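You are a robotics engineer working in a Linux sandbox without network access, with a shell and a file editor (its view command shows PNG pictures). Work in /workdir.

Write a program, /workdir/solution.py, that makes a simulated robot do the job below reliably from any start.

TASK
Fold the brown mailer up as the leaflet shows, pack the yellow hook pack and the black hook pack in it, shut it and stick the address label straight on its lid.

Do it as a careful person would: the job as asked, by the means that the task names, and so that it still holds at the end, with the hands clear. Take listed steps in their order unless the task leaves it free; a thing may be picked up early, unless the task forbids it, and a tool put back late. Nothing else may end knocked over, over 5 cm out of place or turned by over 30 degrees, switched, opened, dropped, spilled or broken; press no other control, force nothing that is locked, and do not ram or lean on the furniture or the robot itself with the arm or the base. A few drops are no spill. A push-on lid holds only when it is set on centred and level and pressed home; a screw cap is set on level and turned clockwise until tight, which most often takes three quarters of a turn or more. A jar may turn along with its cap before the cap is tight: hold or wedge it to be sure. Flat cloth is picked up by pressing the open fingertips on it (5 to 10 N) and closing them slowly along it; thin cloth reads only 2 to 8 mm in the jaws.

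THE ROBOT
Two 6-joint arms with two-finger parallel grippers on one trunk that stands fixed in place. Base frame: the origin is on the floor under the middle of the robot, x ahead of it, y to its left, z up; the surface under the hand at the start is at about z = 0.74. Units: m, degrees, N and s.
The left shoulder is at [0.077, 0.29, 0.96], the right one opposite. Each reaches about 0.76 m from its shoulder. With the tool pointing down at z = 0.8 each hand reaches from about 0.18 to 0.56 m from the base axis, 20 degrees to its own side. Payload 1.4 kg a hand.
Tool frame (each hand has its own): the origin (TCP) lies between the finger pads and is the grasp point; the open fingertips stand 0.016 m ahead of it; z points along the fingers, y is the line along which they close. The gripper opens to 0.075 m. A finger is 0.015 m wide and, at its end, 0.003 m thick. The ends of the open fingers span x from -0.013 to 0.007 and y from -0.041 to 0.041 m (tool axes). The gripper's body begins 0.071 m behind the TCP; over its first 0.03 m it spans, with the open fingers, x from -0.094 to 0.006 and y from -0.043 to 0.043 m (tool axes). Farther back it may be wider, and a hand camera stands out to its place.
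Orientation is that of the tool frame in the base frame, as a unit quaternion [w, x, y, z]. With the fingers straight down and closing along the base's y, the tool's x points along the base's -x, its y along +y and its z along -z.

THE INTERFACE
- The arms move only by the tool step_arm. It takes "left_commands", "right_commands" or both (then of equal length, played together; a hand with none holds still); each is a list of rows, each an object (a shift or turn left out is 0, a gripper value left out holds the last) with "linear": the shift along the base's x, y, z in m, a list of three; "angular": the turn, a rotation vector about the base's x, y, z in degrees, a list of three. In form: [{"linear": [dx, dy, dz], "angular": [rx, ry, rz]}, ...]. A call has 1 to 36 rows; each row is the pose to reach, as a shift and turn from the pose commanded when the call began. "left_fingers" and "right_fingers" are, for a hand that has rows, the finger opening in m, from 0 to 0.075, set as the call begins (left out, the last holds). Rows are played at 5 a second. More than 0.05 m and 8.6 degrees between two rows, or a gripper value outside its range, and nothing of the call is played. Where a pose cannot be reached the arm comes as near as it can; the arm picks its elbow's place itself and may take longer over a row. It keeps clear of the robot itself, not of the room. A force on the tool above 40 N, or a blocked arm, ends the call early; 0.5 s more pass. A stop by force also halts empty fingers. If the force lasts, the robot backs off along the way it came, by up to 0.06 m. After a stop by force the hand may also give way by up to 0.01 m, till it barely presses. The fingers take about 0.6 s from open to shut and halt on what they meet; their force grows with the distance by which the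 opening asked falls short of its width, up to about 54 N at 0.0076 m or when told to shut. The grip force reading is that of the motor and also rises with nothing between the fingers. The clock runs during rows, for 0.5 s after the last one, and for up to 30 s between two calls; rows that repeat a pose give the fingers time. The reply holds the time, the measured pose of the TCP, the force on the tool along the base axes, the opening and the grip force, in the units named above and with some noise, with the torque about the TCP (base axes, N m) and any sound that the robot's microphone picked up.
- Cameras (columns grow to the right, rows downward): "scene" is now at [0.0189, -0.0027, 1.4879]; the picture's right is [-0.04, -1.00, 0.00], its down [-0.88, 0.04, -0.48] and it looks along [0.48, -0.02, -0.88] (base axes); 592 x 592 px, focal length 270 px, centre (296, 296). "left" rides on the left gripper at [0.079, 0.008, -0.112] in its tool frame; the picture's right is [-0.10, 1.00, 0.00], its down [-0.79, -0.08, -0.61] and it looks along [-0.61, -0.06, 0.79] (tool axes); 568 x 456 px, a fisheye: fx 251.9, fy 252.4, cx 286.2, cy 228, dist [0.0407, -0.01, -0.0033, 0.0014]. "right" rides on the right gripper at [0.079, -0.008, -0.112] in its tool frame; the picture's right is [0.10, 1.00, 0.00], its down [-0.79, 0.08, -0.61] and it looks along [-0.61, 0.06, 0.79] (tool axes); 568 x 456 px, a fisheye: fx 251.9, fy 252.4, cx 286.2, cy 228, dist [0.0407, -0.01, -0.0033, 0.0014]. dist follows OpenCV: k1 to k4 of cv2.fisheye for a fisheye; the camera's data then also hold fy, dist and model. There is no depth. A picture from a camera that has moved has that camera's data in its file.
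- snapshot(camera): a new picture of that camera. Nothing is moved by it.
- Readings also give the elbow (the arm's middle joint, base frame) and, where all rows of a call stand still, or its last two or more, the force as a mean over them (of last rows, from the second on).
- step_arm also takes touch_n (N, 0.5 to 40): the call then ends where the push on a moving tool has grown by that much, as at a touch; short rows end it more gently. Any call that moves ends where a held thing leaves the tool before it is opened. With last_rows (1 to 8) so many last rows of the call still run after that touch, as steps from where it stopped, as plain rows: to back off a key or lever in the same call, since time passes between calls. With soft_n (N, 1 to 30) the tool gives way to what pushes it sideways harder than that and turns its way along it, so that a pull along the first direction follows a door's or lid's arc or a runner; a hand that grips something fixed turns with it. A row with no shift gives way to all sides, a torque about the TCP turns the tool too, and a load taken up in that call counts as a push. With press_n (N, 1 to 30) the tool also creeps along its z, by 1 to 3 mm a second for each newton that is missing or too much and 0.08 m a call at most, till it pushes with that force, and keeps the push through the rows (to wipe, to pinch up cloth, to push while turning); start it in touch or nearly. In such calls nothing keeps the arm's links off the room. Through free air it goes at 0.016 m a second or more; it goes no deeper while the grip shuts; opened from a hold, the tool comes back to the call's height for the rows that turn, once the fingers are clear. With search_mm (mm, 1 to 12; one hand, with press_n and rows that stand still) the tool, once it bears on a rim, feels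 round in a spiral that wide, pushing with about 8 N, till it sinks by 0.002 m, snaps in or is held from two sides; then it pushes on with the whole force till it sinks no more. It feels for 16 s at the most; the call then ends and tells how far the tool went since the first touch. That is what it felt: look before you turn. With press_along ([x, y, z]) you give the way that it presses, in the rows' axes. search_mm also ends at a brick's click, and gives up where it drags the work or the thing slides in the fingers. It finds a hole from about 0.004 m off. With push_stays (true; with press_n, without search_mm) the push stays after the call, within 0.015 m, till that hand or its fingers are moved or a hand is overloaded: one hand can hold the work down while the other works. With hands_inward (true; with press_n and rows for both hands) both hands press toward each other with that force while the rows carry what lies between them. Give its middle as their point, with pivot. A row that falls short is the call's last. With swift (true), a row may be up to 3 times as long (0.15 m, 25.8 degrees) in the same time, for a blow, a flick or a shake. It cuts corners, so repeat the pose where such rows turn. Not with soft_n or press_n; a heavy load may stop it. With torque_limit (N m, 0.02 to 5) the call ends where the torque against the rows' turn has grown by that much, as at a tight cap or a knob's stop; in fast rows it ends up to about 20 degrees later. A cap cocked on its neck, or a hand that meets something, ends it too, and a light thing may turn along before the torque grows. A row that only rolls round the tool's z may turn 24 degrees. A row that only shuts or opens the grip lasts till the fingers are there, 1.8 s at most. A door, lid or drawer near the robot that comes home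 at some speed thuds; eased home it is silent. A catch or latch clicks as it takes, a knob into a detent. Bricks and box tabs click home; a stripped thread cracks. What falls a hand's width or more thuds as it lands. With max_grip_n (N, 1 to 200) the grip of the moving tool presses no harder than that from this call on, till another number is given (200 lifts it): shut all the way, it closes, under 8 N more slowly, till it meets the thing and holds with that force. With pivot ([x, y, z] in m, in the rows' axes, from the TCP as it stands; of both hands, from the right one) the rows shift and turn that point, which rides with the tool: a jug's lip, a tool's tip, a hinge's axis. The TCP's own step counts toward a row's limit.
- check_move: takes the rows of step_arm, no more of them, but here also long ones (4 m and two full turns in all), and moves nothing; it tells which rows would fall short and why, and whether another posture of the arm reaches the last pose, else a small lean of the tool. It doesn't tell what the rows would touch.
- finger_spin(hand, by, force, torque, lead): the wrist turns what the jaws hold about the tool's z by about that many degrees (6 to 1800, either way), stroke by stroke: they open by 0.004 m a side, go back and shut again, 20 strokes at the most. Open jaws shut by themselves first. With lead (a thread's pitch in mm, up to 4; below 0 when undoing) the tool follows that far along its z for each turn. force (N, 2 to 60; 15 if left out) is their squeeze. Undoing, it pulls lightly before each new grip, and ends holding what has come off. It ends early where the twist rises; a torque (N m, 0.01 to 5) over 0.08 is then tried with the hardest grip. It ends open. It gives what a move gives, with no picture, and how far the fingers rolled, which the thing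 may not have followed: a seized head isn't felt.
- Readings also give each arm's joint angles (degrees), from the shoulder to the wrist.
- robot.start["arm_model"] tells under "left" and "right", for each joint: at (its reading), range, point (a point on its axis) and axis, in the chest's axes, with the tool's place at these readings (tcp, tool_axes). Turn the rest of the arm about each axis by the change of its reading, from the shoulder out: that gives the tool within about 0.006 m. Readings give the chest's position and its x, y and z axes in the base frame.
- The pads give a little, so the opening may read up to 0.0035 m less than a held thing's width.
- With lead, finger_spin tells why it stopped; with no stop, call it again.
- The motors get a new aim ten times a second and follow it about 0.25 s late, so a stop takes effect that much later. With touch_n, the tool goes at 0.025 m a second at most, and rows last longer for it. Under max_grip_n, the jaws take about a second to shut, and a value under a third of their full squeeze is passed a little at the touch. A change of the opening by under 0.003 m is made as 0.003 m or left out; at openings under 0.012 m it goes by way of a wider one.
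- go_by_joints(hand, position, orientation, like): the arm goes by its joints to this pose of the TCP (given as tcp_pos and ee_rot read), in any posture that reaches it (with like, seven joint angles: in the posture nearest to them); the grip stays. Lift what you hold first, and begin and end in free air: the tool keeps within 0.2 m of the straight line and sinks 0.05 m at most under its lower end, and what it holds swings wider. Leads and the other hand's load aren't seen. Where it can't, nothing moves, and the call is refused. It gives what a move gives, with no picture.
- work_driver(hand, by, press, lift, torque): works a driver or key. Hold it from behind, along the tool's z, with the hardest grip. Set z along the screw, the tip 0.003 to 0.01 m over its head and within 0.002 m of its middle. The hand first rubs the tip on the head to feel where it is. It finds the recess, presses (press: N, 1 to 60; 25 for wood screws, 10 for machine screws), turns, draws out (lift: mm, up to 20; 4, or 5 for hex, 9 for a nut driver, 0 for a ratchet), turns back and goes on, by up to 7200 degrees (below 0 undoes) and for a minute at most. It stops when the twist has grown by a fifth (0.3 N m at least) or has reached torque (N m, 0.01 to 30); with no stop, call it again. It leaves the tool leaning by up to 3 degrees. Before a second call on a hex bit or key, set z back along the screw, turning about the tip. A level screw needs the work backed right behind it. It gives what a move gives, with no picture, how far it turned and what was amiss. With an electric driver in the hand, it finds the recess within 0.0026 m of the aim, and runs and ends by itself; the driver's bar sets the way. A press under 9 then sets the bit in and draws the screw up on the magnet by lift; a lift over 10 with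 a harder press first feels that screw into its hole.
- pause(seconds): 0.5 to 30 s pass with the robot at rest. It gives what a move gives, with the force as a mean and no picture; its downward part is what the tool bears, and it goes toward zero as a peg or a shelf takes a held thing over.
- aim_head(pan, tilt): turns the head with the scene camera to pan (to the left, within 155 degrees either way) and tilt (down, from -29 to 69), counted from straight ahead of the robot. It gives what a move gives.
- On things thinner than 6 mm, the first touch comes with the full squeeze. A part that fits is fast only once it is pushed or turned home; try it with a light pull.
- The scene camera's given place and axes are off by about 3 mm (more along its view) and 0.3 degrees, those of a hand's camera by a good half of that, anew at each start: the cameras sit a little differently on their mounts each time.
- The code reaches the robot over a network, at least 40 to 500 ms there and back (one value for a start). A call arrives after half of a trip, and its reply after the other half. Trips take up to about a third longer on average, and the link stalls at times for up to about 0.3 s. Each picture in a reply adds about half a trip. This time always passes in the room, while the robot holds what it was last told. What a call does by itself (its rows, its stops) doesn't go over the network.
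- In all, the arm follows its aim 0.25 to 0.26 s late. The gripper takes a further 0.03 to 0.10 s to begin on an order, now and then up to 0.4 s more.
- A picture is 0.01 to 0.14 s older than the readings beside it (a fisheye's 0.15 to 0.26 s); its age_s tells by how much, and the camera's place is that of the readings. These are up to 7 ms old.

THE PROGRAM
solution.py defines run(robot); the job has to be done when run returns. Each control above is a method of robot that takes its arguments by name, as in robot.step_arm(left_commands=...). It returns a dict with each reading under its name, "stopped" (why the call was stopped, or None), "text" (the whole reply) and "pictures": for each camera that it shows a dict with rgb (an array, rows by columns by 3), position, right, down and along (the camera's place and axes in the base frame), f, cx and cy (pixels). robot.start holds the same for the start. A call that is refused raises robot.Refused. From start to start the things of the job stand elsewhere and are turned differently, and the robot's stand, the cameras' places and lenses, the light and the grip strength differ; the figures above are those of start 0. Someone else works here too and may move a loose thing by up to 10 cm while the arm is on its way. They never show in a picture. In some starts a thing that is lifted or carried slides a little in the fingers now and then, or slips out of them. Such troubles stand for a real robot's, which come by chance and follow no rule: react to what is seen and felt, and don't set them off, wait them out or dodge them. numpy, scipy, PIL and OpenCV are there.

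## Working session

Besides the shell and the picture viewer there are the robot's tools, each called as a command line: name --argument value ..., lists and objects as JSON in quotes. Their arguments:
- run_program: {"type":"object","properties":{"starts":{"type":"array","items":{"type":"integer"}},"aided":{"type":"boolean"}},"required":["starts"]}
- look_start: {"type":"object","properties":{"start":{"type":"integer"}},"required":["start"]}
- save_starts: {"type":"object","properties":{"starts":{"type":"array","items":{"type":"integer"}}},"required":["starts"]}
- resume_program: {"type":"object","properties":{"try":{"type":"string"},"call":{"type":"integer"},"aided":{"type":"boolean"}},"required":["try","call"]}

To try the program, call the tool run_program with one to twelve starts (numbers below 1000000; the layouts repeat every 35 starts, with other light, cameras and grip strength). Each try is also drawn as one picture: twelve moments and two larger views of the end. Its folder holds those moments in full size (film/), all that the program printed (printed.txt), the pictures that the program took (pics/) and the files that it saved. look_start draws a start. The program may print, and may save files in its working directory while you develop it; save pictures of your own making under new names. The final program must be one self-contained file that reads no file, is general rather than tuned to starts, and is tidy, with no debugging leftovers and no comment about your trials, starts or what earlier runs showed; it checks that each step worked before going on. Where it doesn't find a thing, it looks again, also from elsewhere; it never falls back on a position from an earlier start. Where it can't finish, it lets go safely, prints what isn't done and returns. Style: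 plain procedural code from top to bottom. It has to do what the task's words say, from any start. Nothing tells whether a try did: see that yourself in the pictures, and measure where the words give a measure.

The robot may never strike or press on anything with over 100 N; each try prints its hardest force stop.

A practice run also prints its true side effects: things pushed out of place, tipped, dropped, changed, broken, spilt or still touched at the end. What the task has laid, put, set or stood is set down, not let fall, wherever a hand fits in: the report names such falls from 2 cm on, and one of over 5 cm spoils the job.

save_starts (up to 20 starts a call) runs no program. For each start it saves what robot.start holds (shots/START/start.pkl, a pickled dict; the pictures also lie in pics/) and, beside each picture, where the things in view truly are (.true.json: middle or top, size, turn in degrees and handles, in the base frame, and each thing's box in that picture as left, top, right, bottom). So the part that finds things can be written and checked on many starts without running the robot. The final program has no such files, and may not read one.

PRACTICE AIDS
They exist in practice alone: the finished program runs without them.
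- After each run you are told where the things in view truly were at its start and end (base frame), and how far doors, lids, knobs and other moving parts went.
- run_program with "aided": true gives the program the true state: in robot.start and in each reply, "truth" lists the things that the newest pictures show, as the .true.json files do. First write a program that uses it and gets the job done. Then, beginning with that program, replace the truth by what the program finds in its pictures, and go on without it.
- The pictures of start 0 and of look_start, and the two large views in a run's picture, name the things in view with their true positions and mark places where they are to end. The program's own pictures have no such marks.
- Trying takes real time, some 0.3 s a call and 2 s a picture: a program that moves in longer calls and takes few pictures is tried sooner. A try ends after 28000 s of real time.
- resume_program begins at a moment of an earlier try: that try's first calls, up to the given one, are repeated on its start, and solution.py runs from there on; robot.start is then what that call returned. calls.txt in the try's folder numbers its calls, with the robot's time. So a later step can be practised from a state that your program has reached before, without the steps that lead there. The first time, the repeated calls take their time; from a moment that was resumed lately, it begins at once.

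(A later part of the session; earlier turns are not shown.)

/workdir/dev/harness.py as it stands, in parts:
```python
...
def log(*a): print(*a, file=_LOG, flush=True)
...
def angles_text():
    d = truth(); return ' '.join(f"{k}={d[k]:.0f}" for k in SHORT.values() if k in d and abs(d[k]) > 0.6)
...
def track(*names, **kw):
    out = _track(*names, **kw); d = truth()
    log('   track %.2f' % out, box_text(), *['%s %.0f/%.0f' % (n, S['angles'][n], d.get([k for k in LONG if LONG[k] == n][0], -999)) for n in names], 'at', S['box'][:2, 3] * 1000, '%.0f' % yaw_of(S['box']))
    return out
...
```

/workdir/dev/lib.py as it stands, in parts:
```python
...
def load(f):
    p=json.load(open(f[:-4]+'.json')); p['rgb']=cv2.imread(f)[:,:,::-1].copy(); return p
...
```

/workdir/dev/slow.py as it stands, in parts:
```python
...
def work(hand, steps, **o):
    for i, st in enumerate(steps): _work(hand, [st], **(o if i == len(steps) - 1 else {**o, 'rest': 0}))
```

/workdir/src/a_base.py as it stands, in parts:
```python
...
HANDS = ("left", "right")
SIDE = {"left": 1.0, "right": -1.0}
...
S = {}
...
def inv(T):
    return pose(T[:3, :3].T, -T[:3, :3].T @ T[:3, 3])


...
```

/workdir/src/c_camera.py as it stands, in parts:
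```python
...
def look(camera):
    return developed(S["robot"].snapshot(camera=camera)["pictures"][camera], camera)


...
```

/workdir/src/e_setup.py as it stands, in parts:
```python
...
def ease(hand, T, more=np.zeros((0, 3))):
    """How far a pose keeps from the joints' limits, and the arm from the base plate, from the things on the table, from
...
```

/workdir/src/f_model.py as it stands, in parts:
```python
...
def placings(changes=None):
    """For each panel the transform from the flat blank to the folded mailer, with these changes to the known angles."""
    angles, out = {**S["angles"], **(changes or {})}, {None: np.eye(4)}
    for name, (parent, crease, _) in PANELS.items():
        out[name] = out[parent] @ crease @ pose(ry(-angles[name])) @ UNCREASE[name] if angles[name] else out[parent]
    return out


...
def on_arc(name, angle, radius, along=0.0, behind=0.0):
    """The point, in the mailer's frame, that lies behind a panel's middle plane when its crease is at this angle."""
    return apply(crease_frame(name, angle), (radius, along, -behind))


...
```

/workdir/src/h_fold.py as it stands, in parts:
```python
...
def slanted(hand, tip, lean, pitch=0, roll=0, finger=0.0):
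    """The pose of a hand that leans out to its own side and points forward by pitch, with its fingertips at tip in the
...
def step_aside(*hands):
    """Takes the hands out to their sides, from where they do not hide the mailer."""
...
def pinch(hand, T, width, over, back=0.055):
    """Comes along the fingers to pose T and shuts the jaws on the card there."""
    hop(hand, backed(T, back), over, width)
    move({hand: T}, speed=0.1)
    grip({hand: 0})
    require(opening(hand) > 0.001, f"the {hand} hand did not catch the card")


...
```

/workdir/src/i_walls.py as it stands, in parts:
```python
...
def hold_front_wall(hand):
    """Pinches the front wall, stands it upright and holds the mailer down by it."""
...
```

```bash
cd /workdir; cat src/i_walls.py; cat src/b_motion.py
```

```text
# ---------------------------------------------------------------- the ears and the side walls

def hold_front_wall(hand):
    """Pinches the front wall, stands it upright and holds the mailer down by it."""
    at_angle = lambda a: slanted(hand, on_arc("front", a, 0.032, -0.042 * SIDE[hand]), 35, 90 - a, 90)
    angle = np.clip(S["angles"]["front"], 66, 88)
    pinch(hand, at_angle(angle), 0.06 if angle < 75 else 0.04, 0.1, back=0.05)
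    move({hand: [(at_angle((angle + 88) / 2), (0, 0, -3)), (at_angle(88), (0, 0, -5)), (at_angle(88), (0, 0, -8))]}, speed=0.08)
    S["hold"], S["angles"]["front"] = (hand, at_angle(88), 8), 88


def fold_back_ear(hand):
    s, name = SIDE[hand], hand + " back ear"
    high, low, radius = -s * 0.088, -s * 0.073, 0.042
    hop(hand, slanted(hand, on_arc(name, -28, 0.072, high, 0.012), 38, 22), width=0)
    work(hand, [slanted(hand, on_arc(name, -28, radius, high, 0.012), 38, 22)])
    bend(hand, name, radius, [(-18, high, 38, 24, 0), (5, high, 40, 28, -5), (30, high, 42, 36, -15), (60, (high + low) / 2, 38, 42, -20), (90, low, 35, 44, -20),
                              (115, low, 33, 42, 20), (135, low, 30, 28, 75), (158, low, 35, 24, 90)], rest=4)
    work(hand, [S["aim"][hand], slanted(hand, on_arc(name, 120, 0.055, low - s * 0.02, 0.005), 35, 30, 90),
                slanted(hand, (-0.01, s * 0.09, 0.085), 40, 20, 90)])
    S["angles"][name] = 85


def fold_front_ear(hand):
    s, name = SIDE[hand], hand + " front ear"
    along, radius, start = s * 0.1, 0.04, min(S["angles"][name], 60) - 18
    hop(hand, slanted(hand, on_arc(name, start, radius, along, 0.0045), 50, 15, 90), width=0)
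    bend(hand, name, radius, [(angle, along, lean, pitch, 90) for angle, lean, pitch in (
        (start, 50, 15), (75, 50, 15), (100, 50, 0), (125, 45, -10), (152, 40, -10))], rest=4)
    work(hand, [slanted(hand, on_arc(name, 110, 0.045, along, 0.005), 45, 0, 90), slanted(hand, (-0.01, s * 0.1, 0.09), 45, 10, 90)])
    S["angles"][name] = 85


def right_back_wall(hand):
    """Pushes the back wall upright by the lid."""
    go(hand, behind_lid(hand, 60, 0.084, 10, 0.15), 0)
    push_lid(hand, [(60, 0.084, 10), (78, 0.082, 5), (100, 0.08, 0)], 3)
    leave_lid(hand, 72)


def right_front_wall(hand):
    """Pushes the front wall upright."""
    along = -0.042 * SIDE[hand]
    before = slanted(hand, on_arc("front", 66, 0.05, along, 0.0045), 35, 15, 90)
    hop(hand, before, 0.1, 0)
    bend(hand, "front", 0.05, [(66, along, 35, 15, 90), (98, along, 35, 10, 90)], rest=3)
    work(hand, [before, raised(before, 0.06)])


def roll_side(hand):
    """Lifts a side flap, rolls it over the ears and pinches it together, so that its tabs come to their slots."""
    s = SIDE[hand]
    holder, held, force = S["hold"]

    def step(outer, top, inner, radius, u, push, lean, pitch, width=0.0):
        panel = placings({hand + " outer": outer, hand + " top": top, hand + " inner": inner})[hand + " inner"]
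        point = apply(panel, (u, s * (0.1561 + radius), -0.0025))
        return slanted(hand, point, lean, pitch, finger=-width / 2), push * along_box(panel[:3, 2])

    pitch = easiest(hand, lambda pitch: [slanted(hand, (-0.03, s * 0.235, 0.007), 35, pitch)], (30, 35, 25, 20, 15))
    under = lambda v: slanted(hand, (-0.03, s * v, 0.007), 35, pitch)
    hop(hand, raised(under(0.235), 0.02), width=0)
    edge = S["box"] @ pose(p=(0, -s * 0.088, 0))
    move({holder: [(held, (0, 0, -2)), edge @ pose(rx(s * 11)) @ inv(edge) @ held]}, speed=0.08, rest=1)
    move({hand: [raised(under(0.215), 0.008), under(0.19)]}, speed=0.1)
    hinge = S["box"] @ crease_frame("front")
    upright = hinge @ pose(ry(-3)) @ inv(hinge) @ held
    move({holder: [held, (upright, (0, 0, -force))]}, speed=0.08)
    S["hold"] = holder, upright, force
    S["angles"].update({hand + " outer": 11, hand + " top": 8, hand + " inner": 7})
    track()
    work(hand, [step(15, 2, 2, 0.038, -0.028, 0.2, 42, pitch), step(35, 8, 6, 0.038, -0.025, 0.4, 55, min(pitch, 30)),
                step(50, 11, 9, 0.04, -0.02, 0.5, 62, 25)], speed=0.08)
    work(hand, [step(*way, 25, 0.06) for way in (
        (60, 14, 11, 0.04, -0.015, 0.6, 62), (75, 18, 14, 0.04, -0.015, 0.6, 62), (90, 22, 18, 0.04, -0.015, 0.8, 60),
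        (90, 35, 30, 0.04, -0.015, 1, 45), (90, 50, 40, 0.038, -0.015, 1.2, 34))],
        speed=0.07, fingers={hand: 0.06})
    work(hand, [step(90, 68, 55, 0.033, 0, 1.7, 21, 35, 0.046)], speed=0.05, fingers={hand: 0.046})
    work(hand, [step(90, 80, 72, 0.038, 0.015, 1, 6, 46, 0.028)], speed=0.05, fingers={hand: 0.028})
    work(hand, [astride(hand, 0.078)], speed=0.05)
    work(hand, [astride(hand)], speed=0.05, fingers={hand: 0.011}, rest=1)
    grip({hand: 0}, 5, max_grip_n=6)
    require(0.007 < opening(hand) < 0.016, f"the {hand} side wall did not roll over")
    S["angles"].update({hand + " outer": 90, hand + " top": 85, hand + " inner": 95, "back": 88})


def astride(hand, v=0.085, z=0.024):
    """The pose of jaws that come from the front over a rolled side wall; a little lower, their throat bears on it."""
    return slanted(hand, (0.036, SIDE[hand] * v, z), 0, 52)


def lock_side(hand):
    """Presses on the rolled side wall till its tabs click home. Where the ears stand in the way,
    the other hand pushes the front and the back wall upright meanwhile."""
    pressing = astride(hand, z=0.017)
    work(hand, [(pressing, (0, 0, -7))], rest=2)
    release()
    S["hold"] = hand, pressing, 7
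    for push in (right_back_wall, right_front_wall) * 3:
        if not S["clicks"]:
            push(other(hand))
    release(0.035, 0.03)
    S["angles"].update(front=90, back=90)
    step_aside(*HANDS)
    track("lid")
    require(S["clicks"], f"the tabs of the {hand} side wall did not click home")


def fold_side(hand):
    holder, S["clicks"] = other(hand), 0
    hold_front_wall(holder)
    track("back")
    fold_back_ear(hand)
    fold_front_ear(hand)
    if hand == "left":
        right_back_wall(hand)
    roll_side(hand)


def press_sides():
    """Presses both side walls right down, on their tops."""
    for hand in HANDS:
        on_top = lambda lean: slanted(hand, (-0.01, SIDE[hand] * 0.081, 0.0645), lean, 22, 90)
        T = on_top(easiest(hand, lambda lean: [raised(on_top(lean), 0.045)], (-8, -3, 3, 10, 20)))
        hop(hand, raised(T, 0.02), 0.11, 0)
        move({hand: [T, (T, (0, 0, -13))]}, speed=0.06, rest=3)
        move({hand: [T, raised(T, 0.04)]})
        step_aside(hand)

# ---------------------------------------------------------------- moving

FRICTION = vec(0.2, 0.68, 0.38, 0.33, 0.34, 0.36)
STIFFNESS = np.radians([80, 80, 80, 10, 10, 10]) / 1.17
TIP = vec(0.0015, 0, 0.016)
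PLATE = (0.162, 0.856)


def small(x):
    return pose(turn(x[:3]), np.asarray(x[3:6]) / 1000)


def true_pose(hand, q, error=None):
    """Where the tool really is at the read joint angles q, by the arm's calibration."""
    x = S["error"][hand] if error is None else error
    foot = pose(p=(0.06, 0.3 * SIDE[hand], 0.96))
    sag = np.zeros(6)
    frames = arm_frames(hand, q)
    weight = np.cross(frames[3][:3, 2], [0, 0, 1])
    sag[3], sag[4] = x[18] * weight @ frames[2][:3, 1], x[19] * SIDE[hand] * weight @ frames[2][:3, 0]
    return foot @ small(x[6:12]) @ inv(foot) @ arm_frames(hand, q + x[:6] + sag)[4] @ small(x[12:18])


def motor_joints(hand, T):
    """The joint readings at which the tool really is at T, and their margin to the limits."""
    M = T
    for _ in range(3):
        q, margin = joints_for(hand, M)
        now = true_pose(hand, q)
        M = arm_frames(hand, q)[4]
        M = pose(T[:3, :3] @ now[:3, :3].T @ M[:3, :3], M[:3, 3] + T[:3, 3] - now[:3, 3])
    return joints_for(hand, M)


def wind_up(hand, q, force):
    """How far (degrees) the soft joints must be aimed past q for the fingertips to push with this force."""
    if not np.any(force):
        return np.zeros(6)
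    tips = [apply(arm_frames(hand, q + step)[4], TIP) for step in np.vstack([np.zeros(6), 0.01 * np.eye(6)])]
    return (tips[1:] - tips[0]) @ force / np.radians(0.01) / STIFFNESS


def tool(hand):
    """The tool's pose. A part of the joints' give under a push does not show in their readings."""
    q = joints_for(hand, read_pose(S["reply"], hand))[0]
    return true_pose(hand, q - 0.145 * wind_up(hand, q, S["push"][hand]))


def opening(hand):
    return S["reply"][hand + "_gripper_width"]


def begin(robot):
    S.update(robot=robot, reply=robot.start, clicks=0, error={h: np.zeros(20) for h in HANDS}, sights={h: [] for h in HANDS})
    S["command"], S["obstacles"] = {h: read_pose(robot.start, h) for h in HANDS}, np.zeros((0, 3))
    S["aim"] = dict(S["command"])
    S["lag"], S["doubt"] = {h: np.zeros(6) for h in HANDS}, dict.fromkeys(HANDS, 0)
    S["push"] = {h: np.zeros(3) for h in HANDS}
    S["gain"], S["head error"] = {c: np.ones(3, np.float32) for c in robot.start["pictures"]}, np.eye(4)
    S["mount"] = {h: inv(S["command"][h]) @ camera_pose(robot.start["pictures"][h]) for h in HANDS}


def play(commands, **options):
    """Sends motor poses, row by row, and keeps track of what is commanded. A call is taken up again where it ended
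    only because card came free of both fingers, or because a row fell a little short."""
    while all(commands.values()):
        commands = thin_out(commands)
        rows = {hand + "_commands": [{"linear": (T[:3, 3] - S["command"][hand][:3, 3]).tolist(),
                                      "angular": rotvec(T[:3, :3] @ S["command"][hand][:3, :3].T).tolist()} for T in poses[:36]]
                for hand, poses in commands.items()}
        reply = S["reply"] = S["robot"].step_arm(**rows, **options)
        S["clicks"] += reply["text"].count("click")
        stopped, short = reply["stopped"], re.search(r"(left|right) hand out of reach.*?row (\d+).*?short by ([\d.]+)", reply["text"])
        came_free = re.search(r"row (\d+).*held thing", stopped or "")
        played = int(came_free[1]) - 1 if came_free else int(short[2]) if short else 36
        for hand, poses in commands.items():
            S["command"][hand] = read_pose(reply, hand) if stopped else poses[:played][-1]
        if short and not stopped:
            S["doubt"][short[1]] += float(short[3]) + 0.0005
        if (stopped and not came_free) or (short and S["doubt"][short[1]] > 0.015):
            for hand in commands:
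                S["aim"][hand], S["lag"][hand], S["push"][hand] = tool(hand), np.zeros(6), np.zeros(3)
            raise Failed(f"a move was cut short: {stopped or 'the pose is out of reach'}")
        commands = {hand: poses[played:] for hand, poses in commands.items()}


def renew_command(hand):
    """After rows that fell short the robot's commanded pose is not known exactly: sets it anew, in free air."""
    if S["doubt"][hand]:
        T = S["command"][hand]
        S["reply"] = S["robot"].go_by_joints(
            hand=hand, position=T[:3, 3].tolist(), orientation=np.roll(Rotation.from_matrix(T[:3, :3]).as_quat(), 1).tolist(),
            like=S["reply"][hand + "_joint angles"])
        S["doubt"][hand] = 0


def move(paths, speed=0.15, fingers=None, rest=0, **options):
    """Moves one or both tools in step through their ways: lists of poses, or of (pose, force to push with)."""
    ways = {}
    for hand, path in paths.items():
        steps = [step if isinstance(step, tuple) else (step, np.zeros(3)) for step in (path if isinstance(path, list) else [path])]
        ways[hand] = [(S["aim"][hand], S["push"][hand])] + [(T, np.asarray(force, float)) for T, force in steps]
    legs = max(len(way) for way in ways.values())
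    ways = {h: way + [way[-1]] * (legs - len(way)) for h, way in ways.items()}
    spin = min(36, 15 + 200 * speed)
    times = [0]
    for i in range(legs - 1):
        times.append(times[-1] + 1e-4 + max(max(
            distance(way[i][0], way[i + 1][0]) / speed, angle_between(way[i][0], way[i + 1][0]) / spin,
            np.linalg.norm((way[i + 1][1] - way[i][1]) * [3, 3, 1]) / 20) for way in ways.values()))
    marks = [0]
    for b in times[1:]:
        if b - marks[-1] >= 0.15 or b == times[-1]:
            marks += list(np.linspace(marks[-1], b, 1 + int(np.ceil((b - marks[-1]) / 0.2)))[1:])
    rows = {h: [] for h in ways}
    for hand, way in ways.items():
        before = motor_joints(hand, way[0][0])[0]
        for f in np.interp(marks[1:], times, range(legs)):
            i = min(int(f), legs - 2)
            (A, a), (B, b) = way[i:i + 2]
            q, margin = motor_joints(hand, between(A, B, f - i))
            require(margin > -8, f"the {hand} arm cannot reach its pose")
            S["lag"][hand] = np.clip(S["lag"][hand] + 4 * (q - before), -FRICTION, FRICTION)
            before = q
            q = q + S["lag"][hand] + wind_up(hand, q, a + (f - i) * (b - a))
            rows[hand].append(arm_frames(hand, np.clip(q, LIMITS[:, 0] + 1, LIMITS[:, 1] - 1))[4])
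        rows[hand] += [rows[hand][-1]] * rest
    for hand, way in ways.items():
        S["aim"][hand], S["push"][hand] = way[-1]
    play(rows, **{h + "_fingers": w for h, w in (fingers or {}).items()}, **options)


def swing(hand, A, B):
    """A way from pose A to pose B through free air that the joints can follow: a list of poses."""
    straight = [between(A, B, f) for f in np.linspace(0, 1, 9)[1:]]
    a, b = motor_joints(hand, A)[0], motor_joints(hand, B)[0]
    if all(motor_joints(hand, T)[1] > 0 for T in straight[:-1]) and abs(a[5] - b[5]) < 150:
        return straight
    way = [true_pose(hand, a + f * (b - a)) for f in np.linspace(0, 1, 9)[1:-1]]
    return [shifted(T, [0, 0, max(0, U[2, 3] - T[2, 3])]) for T, U in zip(way, straight)] + [B]


def thin_out(rows):
    """Puts in rows where a step would be longer than the robot takes."""
    out = {h: [S["command"][h]] for h in rows}
    for i in range(len(next(iter(rows.values())))):
        n = 1 + int(max(max(distance(r[i], out[h][-1]) / 0.048, angle_between(r[i], out[h][-1]) / 8.4) for h, r in rows.items()))
        for h, r in rows.items():
            out[h] += [between(out[h][-1], r[i], k / n) for k in range(1, n + 1)]
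    return {h: r[1:] for h, r in out.items()}


def settle(*hands, within=0.001):
    """Takes out what friction has left between aim and place."""
    for _ in range(2):
        rows = {}
        for hand in hands:
            if distance(tool(hand), S["aim"][hand]) > within:
                aim = motor_joints(hand, S["aim"][hand])[0]
                now = joints_for(hand, read_pose(S["reply"], hand))[0]
                lead = joints_for(hand, S["command"][hand])[0] - now
                off = aim - now
                lead = np.where(np.abs(off) < 0.08, lead, np.where(lead * off > 0, lead, 0.7 * FRICTION * np.sign(off)))
                S["lag"][hand] = np.clip(lead, -1.6 * FRICTION, 1.6 * FRICTION)
                q = np.clip(aim + S["lag"][hand], LIMITS[:, 0] + 1, LIMITS[:, 1] - 1)
                rows[hand] = [arm_frames(hand, q)[4]] * 2
        if not rows:
            return
        play(rows)


def grip(widths, rows=4, **options):
    play({h: [S["command"][h]] * rows for h in widths}, **{h + "_fingers": w for h, w in widths.items()}, **options)


def hand_pose(tip, pointing=(0, 0, -1), camera_side=(-1, 0, 0), point=TIP):
    """The tool pose that puts a point of the tool at tip, fingers along pointing, hand camera to camera_side."""
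    R = facing(pointing, camera_side)
    return pose(R, np.asarray(tip, float) - R @ point)


def go(hand, T, width=None):
    """Takes a hand through free air to a pose."""
    move({hand: swing(hand, S["aim"][hand], T)}, speed=0.22, fingers=None if width is None else {hand: width})


def at_least(T, height):
    """The pose, raised if need be till the fingertips are this high above the table."""
    return raised(T, max(0, TABLE + height - apply(T, TIP)[2]))


def hop(hand, T, over=0.085, width=None):
    """Takes a hand to a pose by way of a height above the table."""
    start = at_least(S["aim"][hand], over)
    move({hand: [start] + swing(hand, start, at_least(T, over)) + [T]}, speed=0.22, fingers=None if width is None else {hand: width})


def park(*hands):
    """Raises the hands out of the scene camera's view of the table."""
    ways = {}
    for hand in hands:
        s = SIDE[hand]
        turned = pose(rz(s * max(0, 1.3 * s * yaw_of(S["table"]))), (0.06, s * 0.3, 0))
        ways[hand] = swing(hand, S["aim"][hand], turned @ pose(ry(-55) @ DOWN, (0.24, s * 0.02, 1.19)))
    move(ways, speed=0.22)
    for hand in hands:
        renew_command(hand)
```

```bash
cd /workdir; cat dev/lg.sh; cat dev/build.py; ls dev; for r in 082 083 085 087; do echo == $r; grep -n "true\|ang" runs/${r}_start0/printed.txt | tail -3 | cut -c1-260; done
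```

```text
#!/bin/bash
# lg.sh RUN FROM [N] [WIDTH] : log lines from the first match of FROM; the second hand is dropped where it only holds
sed -n "/$2/,\$p" /workdir/runs/$1/log.txt | grep -v "PIC\|calibrate_arm\|park\|step_aside\|let_go" | sed 's/fold_[a-z_]*>//; s/; the commanded pose.*//' | python3 -c "
import sys,re
last={}
for l in sys.stdin:
    m=re.findall(r' ([LR])(\([^)]*\))(d\([^)]*\)F\([^)]*\)w[\d.]+)',l)
    for h,a,r in m:
        if len(m)==2 and h in last and max(abs(x-y) for x,y in zip(eval(a),last[h]))<2 and '!!' not in l: l=l.replace(' '+h+a+r,'')
        last[h]=eval(a)
    print(l.rstrip())
" | head -${3:-40} | cut -c1-${4:-210}
import sys,glob,pickle,base64,zlib
# build.py [final] [ck=FILE] [until=STAGE] [tries=N] [x=dev/extra.py]
o=dict(a.split('=') if '=' in a else (a,1) for a in sys.argv[1:])
src=''.join(open(f).read() for f in sorted(glob.glob('/workdir/src/[a-y]_*.py')))
if 'final' not in o:
    st=''
    if 'ck' in o:
        f,=glob.glob(o['ck']); raw=open(f,'rb').read(); st=base64.b64encode(zlib.compress(raw)).decode(); print('resume at call',*pickle.loads(raw)[:2])
    src+=open('/workdir/dev/harness.py').read()+f"\n_STATE={st!r}\n_UNTIL={o.get('until')!r}\n_FROM={o.get('from')!r}\n_TRIES={int(o.get('tries',9))}\n"+(open(o['x']).read() if 'x' in o else '')
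open('/workdir/solution.py','w').write(src); compile(src,'s','exec')
att.py
build.py
cal0.pkl
cal7.pkl
cam.py
col.py
col2.py
dry.py
errmodel.py
fitcal.py
fric.py
harness.py
k0.py
k1.py
keys.py
lg.sh
lib.py
m.png
m0.png
m1.png
m2.png
plans.py
poses.pkl
rec.py
show.py
slow.py
spheres.pkl
stiff.py
t_blank.py
t_body.py
t_c2.py
t_col.py
t_fork.py
t_leaf.py
t_low.py
t_low2.py
t_map.py
t_map2.py
t_map3.py
t_map4.py
t_map5.py
t_park.py
t_plan.py
t_plan2.py
t_tab.py
t_table.py
t_things.py
t_things2.py
t_tr.py
t_track.py
t_under.py
t_wall.py
tab.py
x1.py
x10.py
x11.py
x12.py
x13.py
x14.py
x15.py
x16.py
x17.py
x18.py
x19.py
x2.py
x20.py
x21.py
x3.py
x4.py
x5.py
x5_walls.py
x6.py
x7.py
x8.py
x9.py
x_body.py
x_cal.py
x_data.py
x_txt.py
== 082
== 083
== 085
== 087
```

```bash
cd /workdir; cat dev/harness.py; for r in 082 087 057; do echo == $r; tail -4 runs/${r}_start0/log.txt | cut -c1-300; done
```

```text
import pickle as _pk, base64 as _b64, zlib as _zl, traceback as _tb, time as _time
np.set_printoptions(precision=1, suppress=True, linewidth=200)
_LOG = open('log.txt', 'w')
def log(*a): print(*a, file=_LOG, flush=True)
SHORT = {'front wall': 'F', 'back wall': 'B', 'lid': 'Lid', 'tuck flap': 'T', 'left front ear': 'lfe', 'right front ear': 'rfe', 'left back ear': 'lbe', 'right back ear': 'rbe',
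         'left outer wall': 'lo', 'left wall top': 'lt', 'left inner wall': 'li', 'right outer wall': 'ro', 'right wall top': 'rt', 'right inner wall': 'ri', 'left lid wing': 'lw', 'right lid wing': 'rw'}
LONG={'F':'front','B':'back','Lid':'lid','T':'flap',**{a[0]+k:f'{a} {n}' for a in HANDS for k,n in dict(fe='front ear',be='back ear',o='outer',t='top',i='inner',w='wing').items()}}
def truth():
    d = {'packs': []}
    for t in S['robot'].last or []:
        if t['name'] == 'brown mailer': d['box'] = t
        elif t['name'][13:] in SHORT: d[SHORT[t['name'][13:]]] = t['now']
        elif t['name'] == 'address label': d['label'] = t
        elif t['name'] == 'hook pack': d['packs'].append(t)
    return d
def true_box():
    b = truth().get('box'); return b and on_table(b['centre'][0], b['centre'][1], b['yaw'] + 90)
def angles_text():
    d = truth(); return ' '.join(f"{k}={d[k]:.0f}" for k in SHORT.values() if k in d and abs(d[k]) > 0.6)
def box_text():
    B = true_box()
    if B is None or 'box' not in S: return ''
    E = inv(S['box']) @ B
    return 'box%+.0f,%+.0f,%+.0f' % (E[0, 3] * 1000, E[1, 3] * 1000, yaw_of(E)) + (' t%s' % truth()['box']['tilt'] if truth()['box']['tilt'] else '')
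def stack():
    skip = ('g', 'play', 'move', 'work', 'run', 'keep_trying', '<module>', 'stack', 'wrapped', '_run', '<listcomp>', '<lambda>', 'look')
    fr = [f for f in _tb.extract_stack() if f.filename == stack.__code__.co_filename and f.name not in skip]
    return '>'.join(f.name for f in fr[-2:])
class _Count:
    def __init__(s, r, n): s._r = r; s.n = n; s.start = r.start; s.Refused = r.Refused; s.last = r.start.get('truth'); s.t = 0; s.was = {}
    def __getattr__(s, k):
        f = getattr(s._r, k)
        def g(*a, **kw):
            out = f(*a, **kw); s.n += 1
            s.last = out.get('truth'); s.t = out.get('time', s.t)
            line = f'{s.n} {stack()}'
            if k == 'snapshot':
                line += ' PIC ' + kw['camera']; _pk.dump(_state(), open(f'st_{s.n:03d}.pkl', 'wb'))
            elif k == 'step_arm' and 'box' in S:
                old = S['reply']; S['reply'] = out
                for h in HANDS:
                    if h + '_commands' in kw:
                        tip, aim = apply(inv(S['box']) @ tool(h), TIP) * 1000, apply(inv(S['box']) @ S['aim'][h], TIP) * 1000
                        F = S['box'][:3, :3].T @ out[h + '_ft_force']
                        line += ' %s(%.0f,%.0f,%.0f)' % (h[0].upper(), *aim) + 'd(%.0f,%.0f,%.0f)' % tuple(tip - aim) + 'F(%.0f,%.0f,%.0f)' % tuple(F) + 'w%.1f' % (out[h + '_gripper_width'] * 1000)
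                S['reply'] = old
                d = truth(); ch = [f"{k}={d[k]:.0f}" for k in SHORT.values() if k in d and abs(d[k] - s.was.get(k, 0)) > 2]
                s.was.update({c.split('=')[0]: float(c.split('=')[1]) for c in ch})
                line += ' | ' + ' '.join(ch) + ' ' + box_text()
            extra = [l for l in out.get('text', '').split('\n') if any(w in l for w in ('stopped', 'reach', 'leant', 'sound', 'click', 'heard', 'clear', 'left the', 'thud', 'slid'))]
            if extra and k != 'check_move': line += ' !! ' + ' | '.join(extra)[:200]
            log(line)
            return out
        return g
def _state():
    d = {k: v for k, v in S.items() if k != 'robot'}
    d['reply'] = {k: v for k, v in d['reply'].items() if k != 'pictures'}
    d['_truth'] = S['robot'].last
    return d
def checkpoint(name):
    _pk.dump((S['robot'].n, name, _state()), open(f"ck_{S['robot'].n:03d}_{name}.pkl", 'wb'))
_begin, _keep, _track = begin, keep_trying, track
_SKIP = []
def begin(robot):
    if _STATE:
        n, name, d = _pk.loads(_zl.decompress(_b64.b64decode(_STATE))); S.update(d); S['robot'] = _Count(robot, n); _SKIP.append(name); S['robot'].last = d['_truth']
    else: _begin(_Count(robot, 0))
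class _Stop(BaseException): pass
def keep_trying(step, *args):
    name = '_'.join((step.__name__,) + args)
    if _SKIP and name != (_FROM or _SKIP[0]): return
    _SKIP.clear()
    if name == _UNTIL: checkpoint(name); raise _Stop
    checkpoint(name); log('=====', name, 't=%.0f' % S['robot'].t, angles_text())
    def wrapped(*a):
        try: return step(*a)
        except Exception as e:
            log('FAILED', repr(e), angles_text()); print(f"[{S['robot'].n}] {name}", angles_text()); wrapped.n += 1
            if wrapped.n >= _TRIES or not isinstance(e, (Failed, S['robot'].Refused)): print(repr(e) if isinstance(e, Failed) else _tb.format_exc()[-700:]); look('scene'); raise _Stop
            raise
    wrapped.n = 0
    return _keep(wrapped, *args)
def track(*names, **kw):
    out = _track(*names, **kw); d = truth()
    log('   track %.2f' % out, box_text(), *['%s %.0f/%.0f' % (n, S['angles'][n], d.get([k for k in LONG if LONG[k] == n][0], -999)) for n in names], 'at', S['box'][:2, 3] * 1000, '%.0f' % yaw_of(S['box']))
    return out
_run = run
def run(robot):
    try: _run(robot)
    except _Stop: pass
    log('===== end t=%.0f cpu=%.0f' % (S['robot'].t, _time.process_time()), angles_text()); print('calls', S['robot'].n, 't=%.0f' % S['robot'].t, angles_text())
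== 082
238 fold_wing>step_aside R(0,-210,130)d(-1,-0,0)F(-1,-0,-2)w54.5 |  box-23,-2,-1 t1
FAILED Failed('the right wing was not folded') B=91 Lid=-1 T=1 lo=90 lt=80 li=100 ro=90 rt=94 ri=86 lw=96 rw=11
239  PIC scene
===== end t=522 cpu=2 B=91 Lid=-1 T=1 lo=90 lt=80 li=100 ro=90 rt=94 ri=86 lw=96 rw=11
== 087
193 fold_wing>step_aside R(0,-210,130)d(-0,-2,1)F(1,-0,-1)w53.9 |  box-24,-3,-1 t2
FAILED Failed('the right wing was not folded') B=91 Lid=-2 T=1 lo=90 lt=80 li=100 ro=90 rt=86 ri=94 lw=13 rw=23
194  PIC scene
===== end t=418 cpu=1 B=91 Lid=-2 T=1 lo=90 lt=80 li=100 ro=90 rt=86 ri=94 lw=13 rw=23
== 057tail: cannot open 'runs/057_start0/log.txt' for reading: No such file or directory
```

```bash
cd /workdir; dev/lg.sh 085_start0 "fold_right_wing" 22 200; echo; grep -n "rw=" runs/057_start0/printed.txt | head -8 | cut -c1-220; echo; dev/lg.sh 082_start0 "===== fold_left_wing" 14 200
```

```text
===== fold_right_wing_and_flap t=0 B=90 lo=90 lt=80 li=99 ro=90 rt=94 ri=86 lw=96 rw=-1
   track 0.95 box-3,-4,+1 lid 1/0 at [378.2   3.2] 2
229 pinch>hop L(51,49,233)d(-3,1,-4)F(-3,1,-2)w60.0 | B=90 box-3,-4,+1
230 pinch L(52,20,192)d(-5,1,-2)F(1,-0,1)w60.0 |  box-3,-4,+1
231 pinch>grip L(52,20,192)d(-4,1,-6)F(-0,-0,0)w2.0 |  box-7,-4,-0
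   track 0.91 box-1,-4,-0 at [372.1   2.6] 2
233 hop R(103,-154,153)d(1,-0,-1)F(-5,2,-0)w54.2 |  box-2,-3,-0
234 fold_wing L(58,21,192)d(-5,0,-5)F(-1,1,3)w2.0 R(103,-106,126)d(1,0,0)F(-0,-1,2)w54.2 |  box-4,-2,-0
236 fold_wing R(52,-99,124)d(14,-8,2)F(4,-4,-0)w53.9 | T=-3 rw=24 box-8,-2,-1
time: 513.1
left_tcp_pos: [0.4126, 0.0165, 0.9588]
left_ee_rot: [0.272, 0.678, 0.659, -0.18]
left_ft_force: [1.9, -1.0, 3.2]
left_torque: [-0.23, 0.0, -0.16]
left_gripper_width: 0.002
left_grasp_force: 53.6
left_joint angles: [33.4, 19.9, 0.0, 90.1, 41.5, 63.7, -51.5]
left_elbow: [0.1518, 0.2399, 1.208]
right_tcp_pos: [0.4356, -0.1183, 0.8803]
right_ee_rot: [0.368, -0.607, 0.61, 0.352]
right_ft_force: [4.1, -4.3, -0.1]
right_torque: [0.04, -0.03, 0.02]

13:[238] 135: F=90 B=90 Lid=-3 T=2 lt=89 li=90 ro=90 rt=93 ri=86 lw=96 rw=142 | box [0.345, 0.014, 0.742] -11.0 t1
15:[239] shut: F=90 B=90 Lid=3 T=-3 lt=89 li=90 ro=90 rt=93 ri=86 lw=96 rw=172 | box [0.348, 0.014, 0.744] -12.0 t2
16:[241] right wing: B=90 Lid=-2 T=1 lo=90 lt=89 li=90 ro=90 rt=93 ri=86 lw=96 rw=96 | box [0.347, 0.014, 0.743] -11.0 t1
17:[244] flap: B=90 Lid=1 T=44 lo=90 lt=89 li=90 ro=90 rt=93 ri=86 lw=96 rw=96 | box [0.351, 0.012, 0.741] -12.0 t0
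18:[246] parked: F=90 Lid=1 T=44 lo=90 lt=89 li=90 ro=90 rt=93 ri=86 lw=96 rw=96 

===== fold_left_wing t=465 F=89 B=90 T=1 lo=90 lt=80 li=99 ro=90 rt=94 ri=86 lw=13
   track 0.96 box-3,-4,-0 lid -1/-0 at [378.6   1.7] 3
214 pinch>hop R(54,-49,233)d(0,-3,-2)F(-4,-2,-2)w59.7 |  box-3,-4,-0
215 pinch R(54,-20,192)d(-0,-3,-1)F(-2,-1,1)w59.7 |  box-3,-4,-0
216 pinch>grip R(54,-20,192)d(-0,-2,-3)F(-0,-0,1)w2.0 |  box-4,-4,-1
   track 0.95 box-2,-4,-1 at [377.2   2.2] 3
218 hop L(104,154,153)d(-5,1,-4)F(-3,-0,0)w55.1 |  box-2,-4,-1
219 fold_wing L(55,53,125)d(-3,1,-4)F(-1,2,0)w55.1 R(56,-20,192)d(-1,-0,-1)F(-4,-3,1)w2.0 | lw=132 box-4,-4,+1
220 fold_wing L(53,45,125)d(1,4,-4)F(3,2,3)w5.5 | lw=172 box-1,-3,+1
221 fold_wing | lw=132 box-1,-3,+0
222 fold_wing L(47,130,150)d(-6,-0,-3)F(1,-1,-3)w54.2 | lw=96 box-1,-3,+0
224 release R(56,-20,192)d(-1,-1,-2)F(2,1,-2)w2.0 |  box-2,-3,+0
225 release>grip R(56,-20,192)d(-0,-0,-0)F(-1,-1,-1)w40.0 |  box-2,-3,+0
226 release R(56,-55,242)d(0,-2,0)F(-2,0,-4)w40.0 |  box-2,-3,+0
```

```bash
cd /workdir; python3 - <<'E'
import json,glob
f=sorted(glob.glob('shots/0/pics/*scene*.true.json'))[0]
d=json.load(open(f))
d=d if isinstance(d,list) else d.get('things',d)
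for t in d:
    if 'wing' in t['name'] or 'wall top' in t['name'] or t['name'].endswith('lid') or t['name']=='brown mailer': print(json.dumps(t)[:700])
E
```

```text
{"name": "brown mailer", "centre": [0.391, 0.018, 0.741], "size": [0.176, 0.113, 0.003], "yaw": -100.0, "tilt": 0, "foot_top_z": [0.74, 0.743], "box": [252, 287, 314, 327]}
{"name": "brown mailer right wall top", "centre": [0.364, -0.133, 0.741], "moves": "turns", "axis": [-0.98, 0.18, 0.0], "pivot": [0.364, -0.129, 0.741], "now": 0.0, "shut_open": [90.0, 0.0], "box": [331, 297, 336, 329]}
{"name": "brown mailer left wall top", "centre": [0.419, 0.168, 0.741], "moves": "turns", "axis": [0.98, -0.18, 0.0], "pivot": [0.418, 0.165, 0.741], "now": 0.0, "shut_open": [90.0, 0.0], "box": [230, 286, 240, 316]}
```

```bash
cd /workdir; cat > dev/x22.py <<'E'
def fold_right_wing_and_flap():
    hand, holder = "right", "left"
    name, along = hand + " wing", -SIDE[hand] * 0.185
    step_aside(*HANDS); track("lid")
    hold_front_wall(holder)
    track("lid")
    T0 = inv(S["box"]) @ slanted(hand, on_arc(name, 0, 0.018, along), 50, 0, 90)
    P0 = placings({"lid": S["angles"]["lid"], name: 0})[name]
    at = lambda lid, a: S["box"] @ placings({"lid": lid, name: a})[name] @ inv(P0) @ T0
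    for lid, a in ((0,0),(-15,0),(-30,0),(-30,30),(-30,60),(0,60),(0,90),(0,120),(-15,60),(-15,90)): log(lid, a, 'ease %.0f' % ease(hand, at(lid, a)))
    pinch(hand, at(0, 0), 0.04, 0.13)
    def go_(lid, a):
        work(hand, [at(lid, a)], speed=0.06, rest=2)
        log('   >', lid, a, 'torque', np.round(S["reply"][hand + "_torque"], 2).tolist(), angles_text())
    for lid, a in ((0, 15), (0, 25), (0, 30), (0, 10), (-15, 10), (-15, 25), (-15, 35), (-15, 45), (-15, 5), (0, 5), (0, 25), (0, 32), (0, 38), (0, 45), (0, 60)): go_(lid, a)
    look("scene")
    raise _Stop
E
python3 dev/build.py ck='runs/082_start0/ck_*_fold_right_wing_and_flap.pkl' tries=1 x=dev/x22.py
```

```text
resume at call 226 fold_right_wing_and_flap
```

resume_program --try "082_start0" --call 226 --aided true

```text
start 0: the program ran to its end; ended at 539 s after 26 calls; force stops 0; side effects: sample box front is still touched; sample box right dust is still touched; picture: runs/088_start0/film.png
truly, at the start (base frame, m): brown mailer middle [0.391, 0.018, 0.741], turned -100.0 degrees; hook pack middle [0.32, 0.259, 0.749], turned -74.0 degrees; brown mailer inside top [0.395, 0.017, 0.743], turned -100.0 degrees; hook pack middle [0.467, 0.33, 0.749], turned 12.0 degrees; address label middle [0.5, -0.372, 0.815], turned -109.0 degrees; brown mailer right front ear middle [0.287, -0.075, 0.741], turned to -0.0 degrees (shut 90.0, open 0.0); brown mailer right outer wall middle [0.37, -0.099, 0.741], turned to -0.0 degrees (shut 90.0, open 0.0); brown mailer right wall top middle [0.364, -0.133, 0.741], turned to 0.0 degrees (shut 90.0, open 0.0); brown mailer right inner wall middle [0.358, -0.165, 0.741], turned to 0.0 degrees (shut 90.0, open 0.0); brown mailer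 front wall middle [0.306, 0.033, 0.741], turned to 0.0 degrees (shut 90.0, open 0.0); brown mailer right back ear middle [0.456, -0.106, 0.741], turned to 0.0 degrees (shut 90.0, open 0.0); brown mailer left front ear middle [0.327, 0.141, 0.741], turned to -0.0 degrees (shut 90.0, open 0.0); brown mailer back wall middle [0.477, 0.002, 0.741], turned to -0.0 degrees (shut 90.0, open 0.0); brown mailer left outer wall middle [0.413, 0.135, 0.741], turned to -0.0 degrees (shut 90.0, open 0.0); brown mailer left wall top middle [0.419, 0.168, 0.741], turned to 0.0 degrees (shut 90.0, open 0.0); brown mailer left inner wall middle [0.425, 0.201, 0.741], turned to 0.0 degrees (shut 90.0, open 0.0)
truly, at the end (base frame, m): brown mailer middle [0.371, -0.001, 0.742], turned -87.0 degrees; hook pack middle [0.377, -0.037, 0.752], turned 0.0 degrees; brown mailer inside top [0.375, -0.001, 0.743], turned -87.0 degrees; hook pack middle [0.379, 0.032, 0.752], turned -1.0 degrees; address label middle [0.5, -0.372, 0.815], turned -109.0 degrees; brown mailer right lid wing middle [0.411, -0.088, 0.858], turned to 59.0 degrees (shut 90.0, open 0.0); brown mailer front wall middle [0.315, -0.003, 0.772], turned to 89.5 degrees (shut 90.0, open 0.0); brown mailer left inner wall middle [0.368, 0.08, 0.774], turned to 99.4 degrees (shut 90.0, open 0.0); brown mailer left wall top middle [0.367, 0.084, 0.803], turned to 79.8 degrees (shut 90.0, open 0.0); brown mailer left outer wall middle [0.367, 0.087, 0.773], turned to 89.6 degrees (shut 90.0, open 0.0); brown mailer right wall top middle [0.375, -0.086, 0.803], turned to 93.7 degrees (shut 90.0, open 0.0); brown mailer left back ear middle [0.399, 0.085, 0.771], turned to 89.5 degrees (shut 90.0, open 0.0); brown mailer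 lid middle [0.427, 0.001, 0.858], turned to 1.2 degrees (shut 90.0, open 0.0); brown mailer tuck flap middle [0.425, 0.001, 0.94], turned to -0.3 degrees (shut 90.0, open 0.0); brown mailer right outer wall middle [0.375, -0.089, 0.773], turned to 89.6 degrees (shut 90.0, open 0.0); brown mailer right inner wall middle [0.375, -0.082, 0.772], turned to 85.7 degrees (shut 90.0, open 0.0)
truly, parts that move: brown mailer right front ear turns from 90 (shut) to 0 (open) degrees: -0 at the start, -0 to -0 on the way, -0 at the end; brown mailer right outer wall turns from 90 (shut) to 0 (open) degrees: -0 at the start, -0 to 89.6 on the way, 89.6 at the end; brown mailer right wall top turns from 90 (shut) to 0 (open) degrees: 0 at the start, 0 to 93.7 on the way, 93.7 at the end; brown mailer right inner wall turns from 90 (shut) to 0 (open) degrees: 0 at the start, 0 to 85.7 on the way, 85.7 at the end; brown mailer front wall turns from 90 (shut) to 0 (open) degrees: 0 at the start, 0 to 89.5 on the way, 89.5 at the end; brown mailer right back ear turns from 90 (shut) to 0 (open) degrees: 0 at the start, 0 to 0 on the way, 0 at the end; brown mailer left front ear turns from 90 (shut) to 0 (open) degrees: -0 at the start, -0 to -0 on the way, -0 at the end; brown mailer back wall turns from 90 (shut) to 0 (open) degrees: -0 at the start, -0 to 90.2 on the way, 87.8 at the end
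calls 252 t=539 F=90 Lid=1 lo=90 lt=80 li=99 ro=90 rt=94 ri=86 lw=96 rw=59
```

```bash
cd /workdir; grep -v "^time\|^left_\|^right_" runs/088_start0/log.txt | grep "ease\|   >\|fold_right\|go_" | sed 's/ lo=90 lt=80 li=[0-9]* ro=90 rt=94 ri=86 lw=96//; s/L([^)]*)d([^)]*)//; s/fold_right_wing_and_flap>//' | cut -c1-150
```

```text
===== fold_right_wing_and_flap t=0 B=90 rw=-1
227 step_aside F(-0,1,-1)w54.2 R(-0,-210,130)d(1,-1,0)F(-0,0,-1)w40.0 | F=89 box-2,-3,+0
232 hold_front_wall F(-1,2,10)w2.3 |  box-7,-4,+1
0 0 ease 37
-15 0 ease 24
-30 0 ease -9
-30 30 ease 40
-30 60 ease 54
0 60 ease 39
0 90 ease 43
0 120 ease 42
-15 60 ease 58
-15 90 ease 57
235 pinch R(54,-95,130)d(1,-0,1)F(0,-1,2)w40.0 |  box-3,-4,-0
237 go_ F(-1,1,10)w2.3 R(50,-94,130)d(1,-0,1)F(3,-1,-1)w2.0 | rw=14 box-3,-4,-0
   > 0 15 torque [0.04, 0.07, 0.14] F=89 rw=14
238 go_ F(-2,1,11)w2.3 R(47,-93,130)d(0,-0,0)F(3,-1,0)w2.0 | rw=25 box-3,-4,-0
   > 0 25 torque [-0.12, 0.09, 0.14] F=89 rw=25
239 go_ F(-1,1,11)w2.3 R(45,-93,130)d(0,-0,-0)F(4,-0,-1)w2.0 | rw=30 box-3,-4,-0
   > 0 30 torque [-0.06, 0.05, 0.13] F=89 rw=30
240 go_ F(-0,1,10)w2.3 R(51,-95,130)d(1,-2,0)F(-4,1,-0)w2.0 | rw=10 box-3,-4,-0
   > 0 10 torque [0.01, -0.07, -0.03] F=89 rw=10
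241 go_ F(-0,-1,10)w2.3 R(69,-95,129)d(3,-2,0)F(-5,-0,0)w2.0 | Lid=-12 box-3,-4,-0
   > -15 10 torque [0.02, -0.15, -0.07] F=89 B=88 Lid=-12 lo=90 lt=80 li=99 ro=90 rt=94 ri=86 rw=10
242 go_ F(-0,0,11)w2.3 R(64,-93,130)d(2,0,1)F(4,-1,-0)w2.0 | B=88 rw=25 box-3,-4,-0
   > -15 25 torque [-0.05, -0.06, 0.12] F=89 B=88 Lid=-11 lo=90 lt=80 li=99 ro=90 rt=94 ri=86 rw=25
243 go_ F(0,1,10)w2.3 R(62,-92,130)d(2,-0,0)F(3,-1,-1)w2.0 | rw=34 box-3,-4,-0
   > -15 35 torque [-0.02, -0.09, 0.16] F=89 B=88 Lid=-12 lo=90 lt=80 li=99 ro=90 rt=94 ri=86 rw=34
244 go_ F(-0,1,10)w2.3 R(59,-90,131)d(1,-0,0)F(3,0,-0)w2.0 | rw=44 box-3,-4,-0
   > -15 45 torque [-0.03, -0.1, 0.15] F=89 B=88 Lid=-11 lo=90 lt=80 li=99 ro=90 rt=94 ri=86 rw=44
245 go_ F(-0,0,9)w2.3 R(70,-95,128)d(4,-2,1)F(-4,1,-0)w2.0 | rw=5 box-2,-4,-0
   > -15 5 torque [0.0, -0.18, -0.04] F=89 B=88 Lid=-12 lo=90 lt=80 li=99 ro=90 rt=94 lw=96 rw=5
246 go_ F(-1,1,11)w2.3 R(53,-95,130)d(2,0,1)F(5,-1,0)w2.0 | Lid=1 box-2,-4,-0
   > 0 5 torque [0.08, 0.02, -0.01] F=89 rw=6
247 go_ F(-1,0,11)w2.3 R(47,-93,130)d(1,-0,0)F(4,-0,-1)w2.0 | rw=25 box-3,-4,-0
   > 0 25 torque [-0.07, 0.04, 0.09] F=89 Lid=1 rw=25
248 go_ F(-1,1,11)w2.3 R(45,-92,130)d(0,-0,0)F(4,0,-1)w2.0 | rw=32 box-3,-4,-0
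   > 0 32 torque [-0.16, 0.02, 0.05] F=89 Lid=1 rw=32
249 go_ F(-0,1,10)w2.3 R(43,-91,130)d(0,-1,0)F(4,0,0)w2.0 | rw=38 box-3,-4,-0
   > 0 38 torque [-0.07, 0.07, 0.08] F=89 Lid=1 rw=38
250 go_ F(-0,2,11)w2.3 R(42,-90,130)d(-0,-1,0)F(4,-0,-0)w2.0 | rw=44 box-3,-4,-0
   > 0 45 torque [-0.22, 0.01, 0.14] F=90 Lid=1 rw=44
251 go_ F(0,0,10)w2.3 R(39,-86,130)d(-1,-2,0)F(4,0,-1)w2.0 | rw=59 box-3,-4,-0
   > 0 60 torque [-0.23, 0.03, 0.18] F=90 Lid=1 rw=59
252 fold_right_wing_and_flap PIC scene
```

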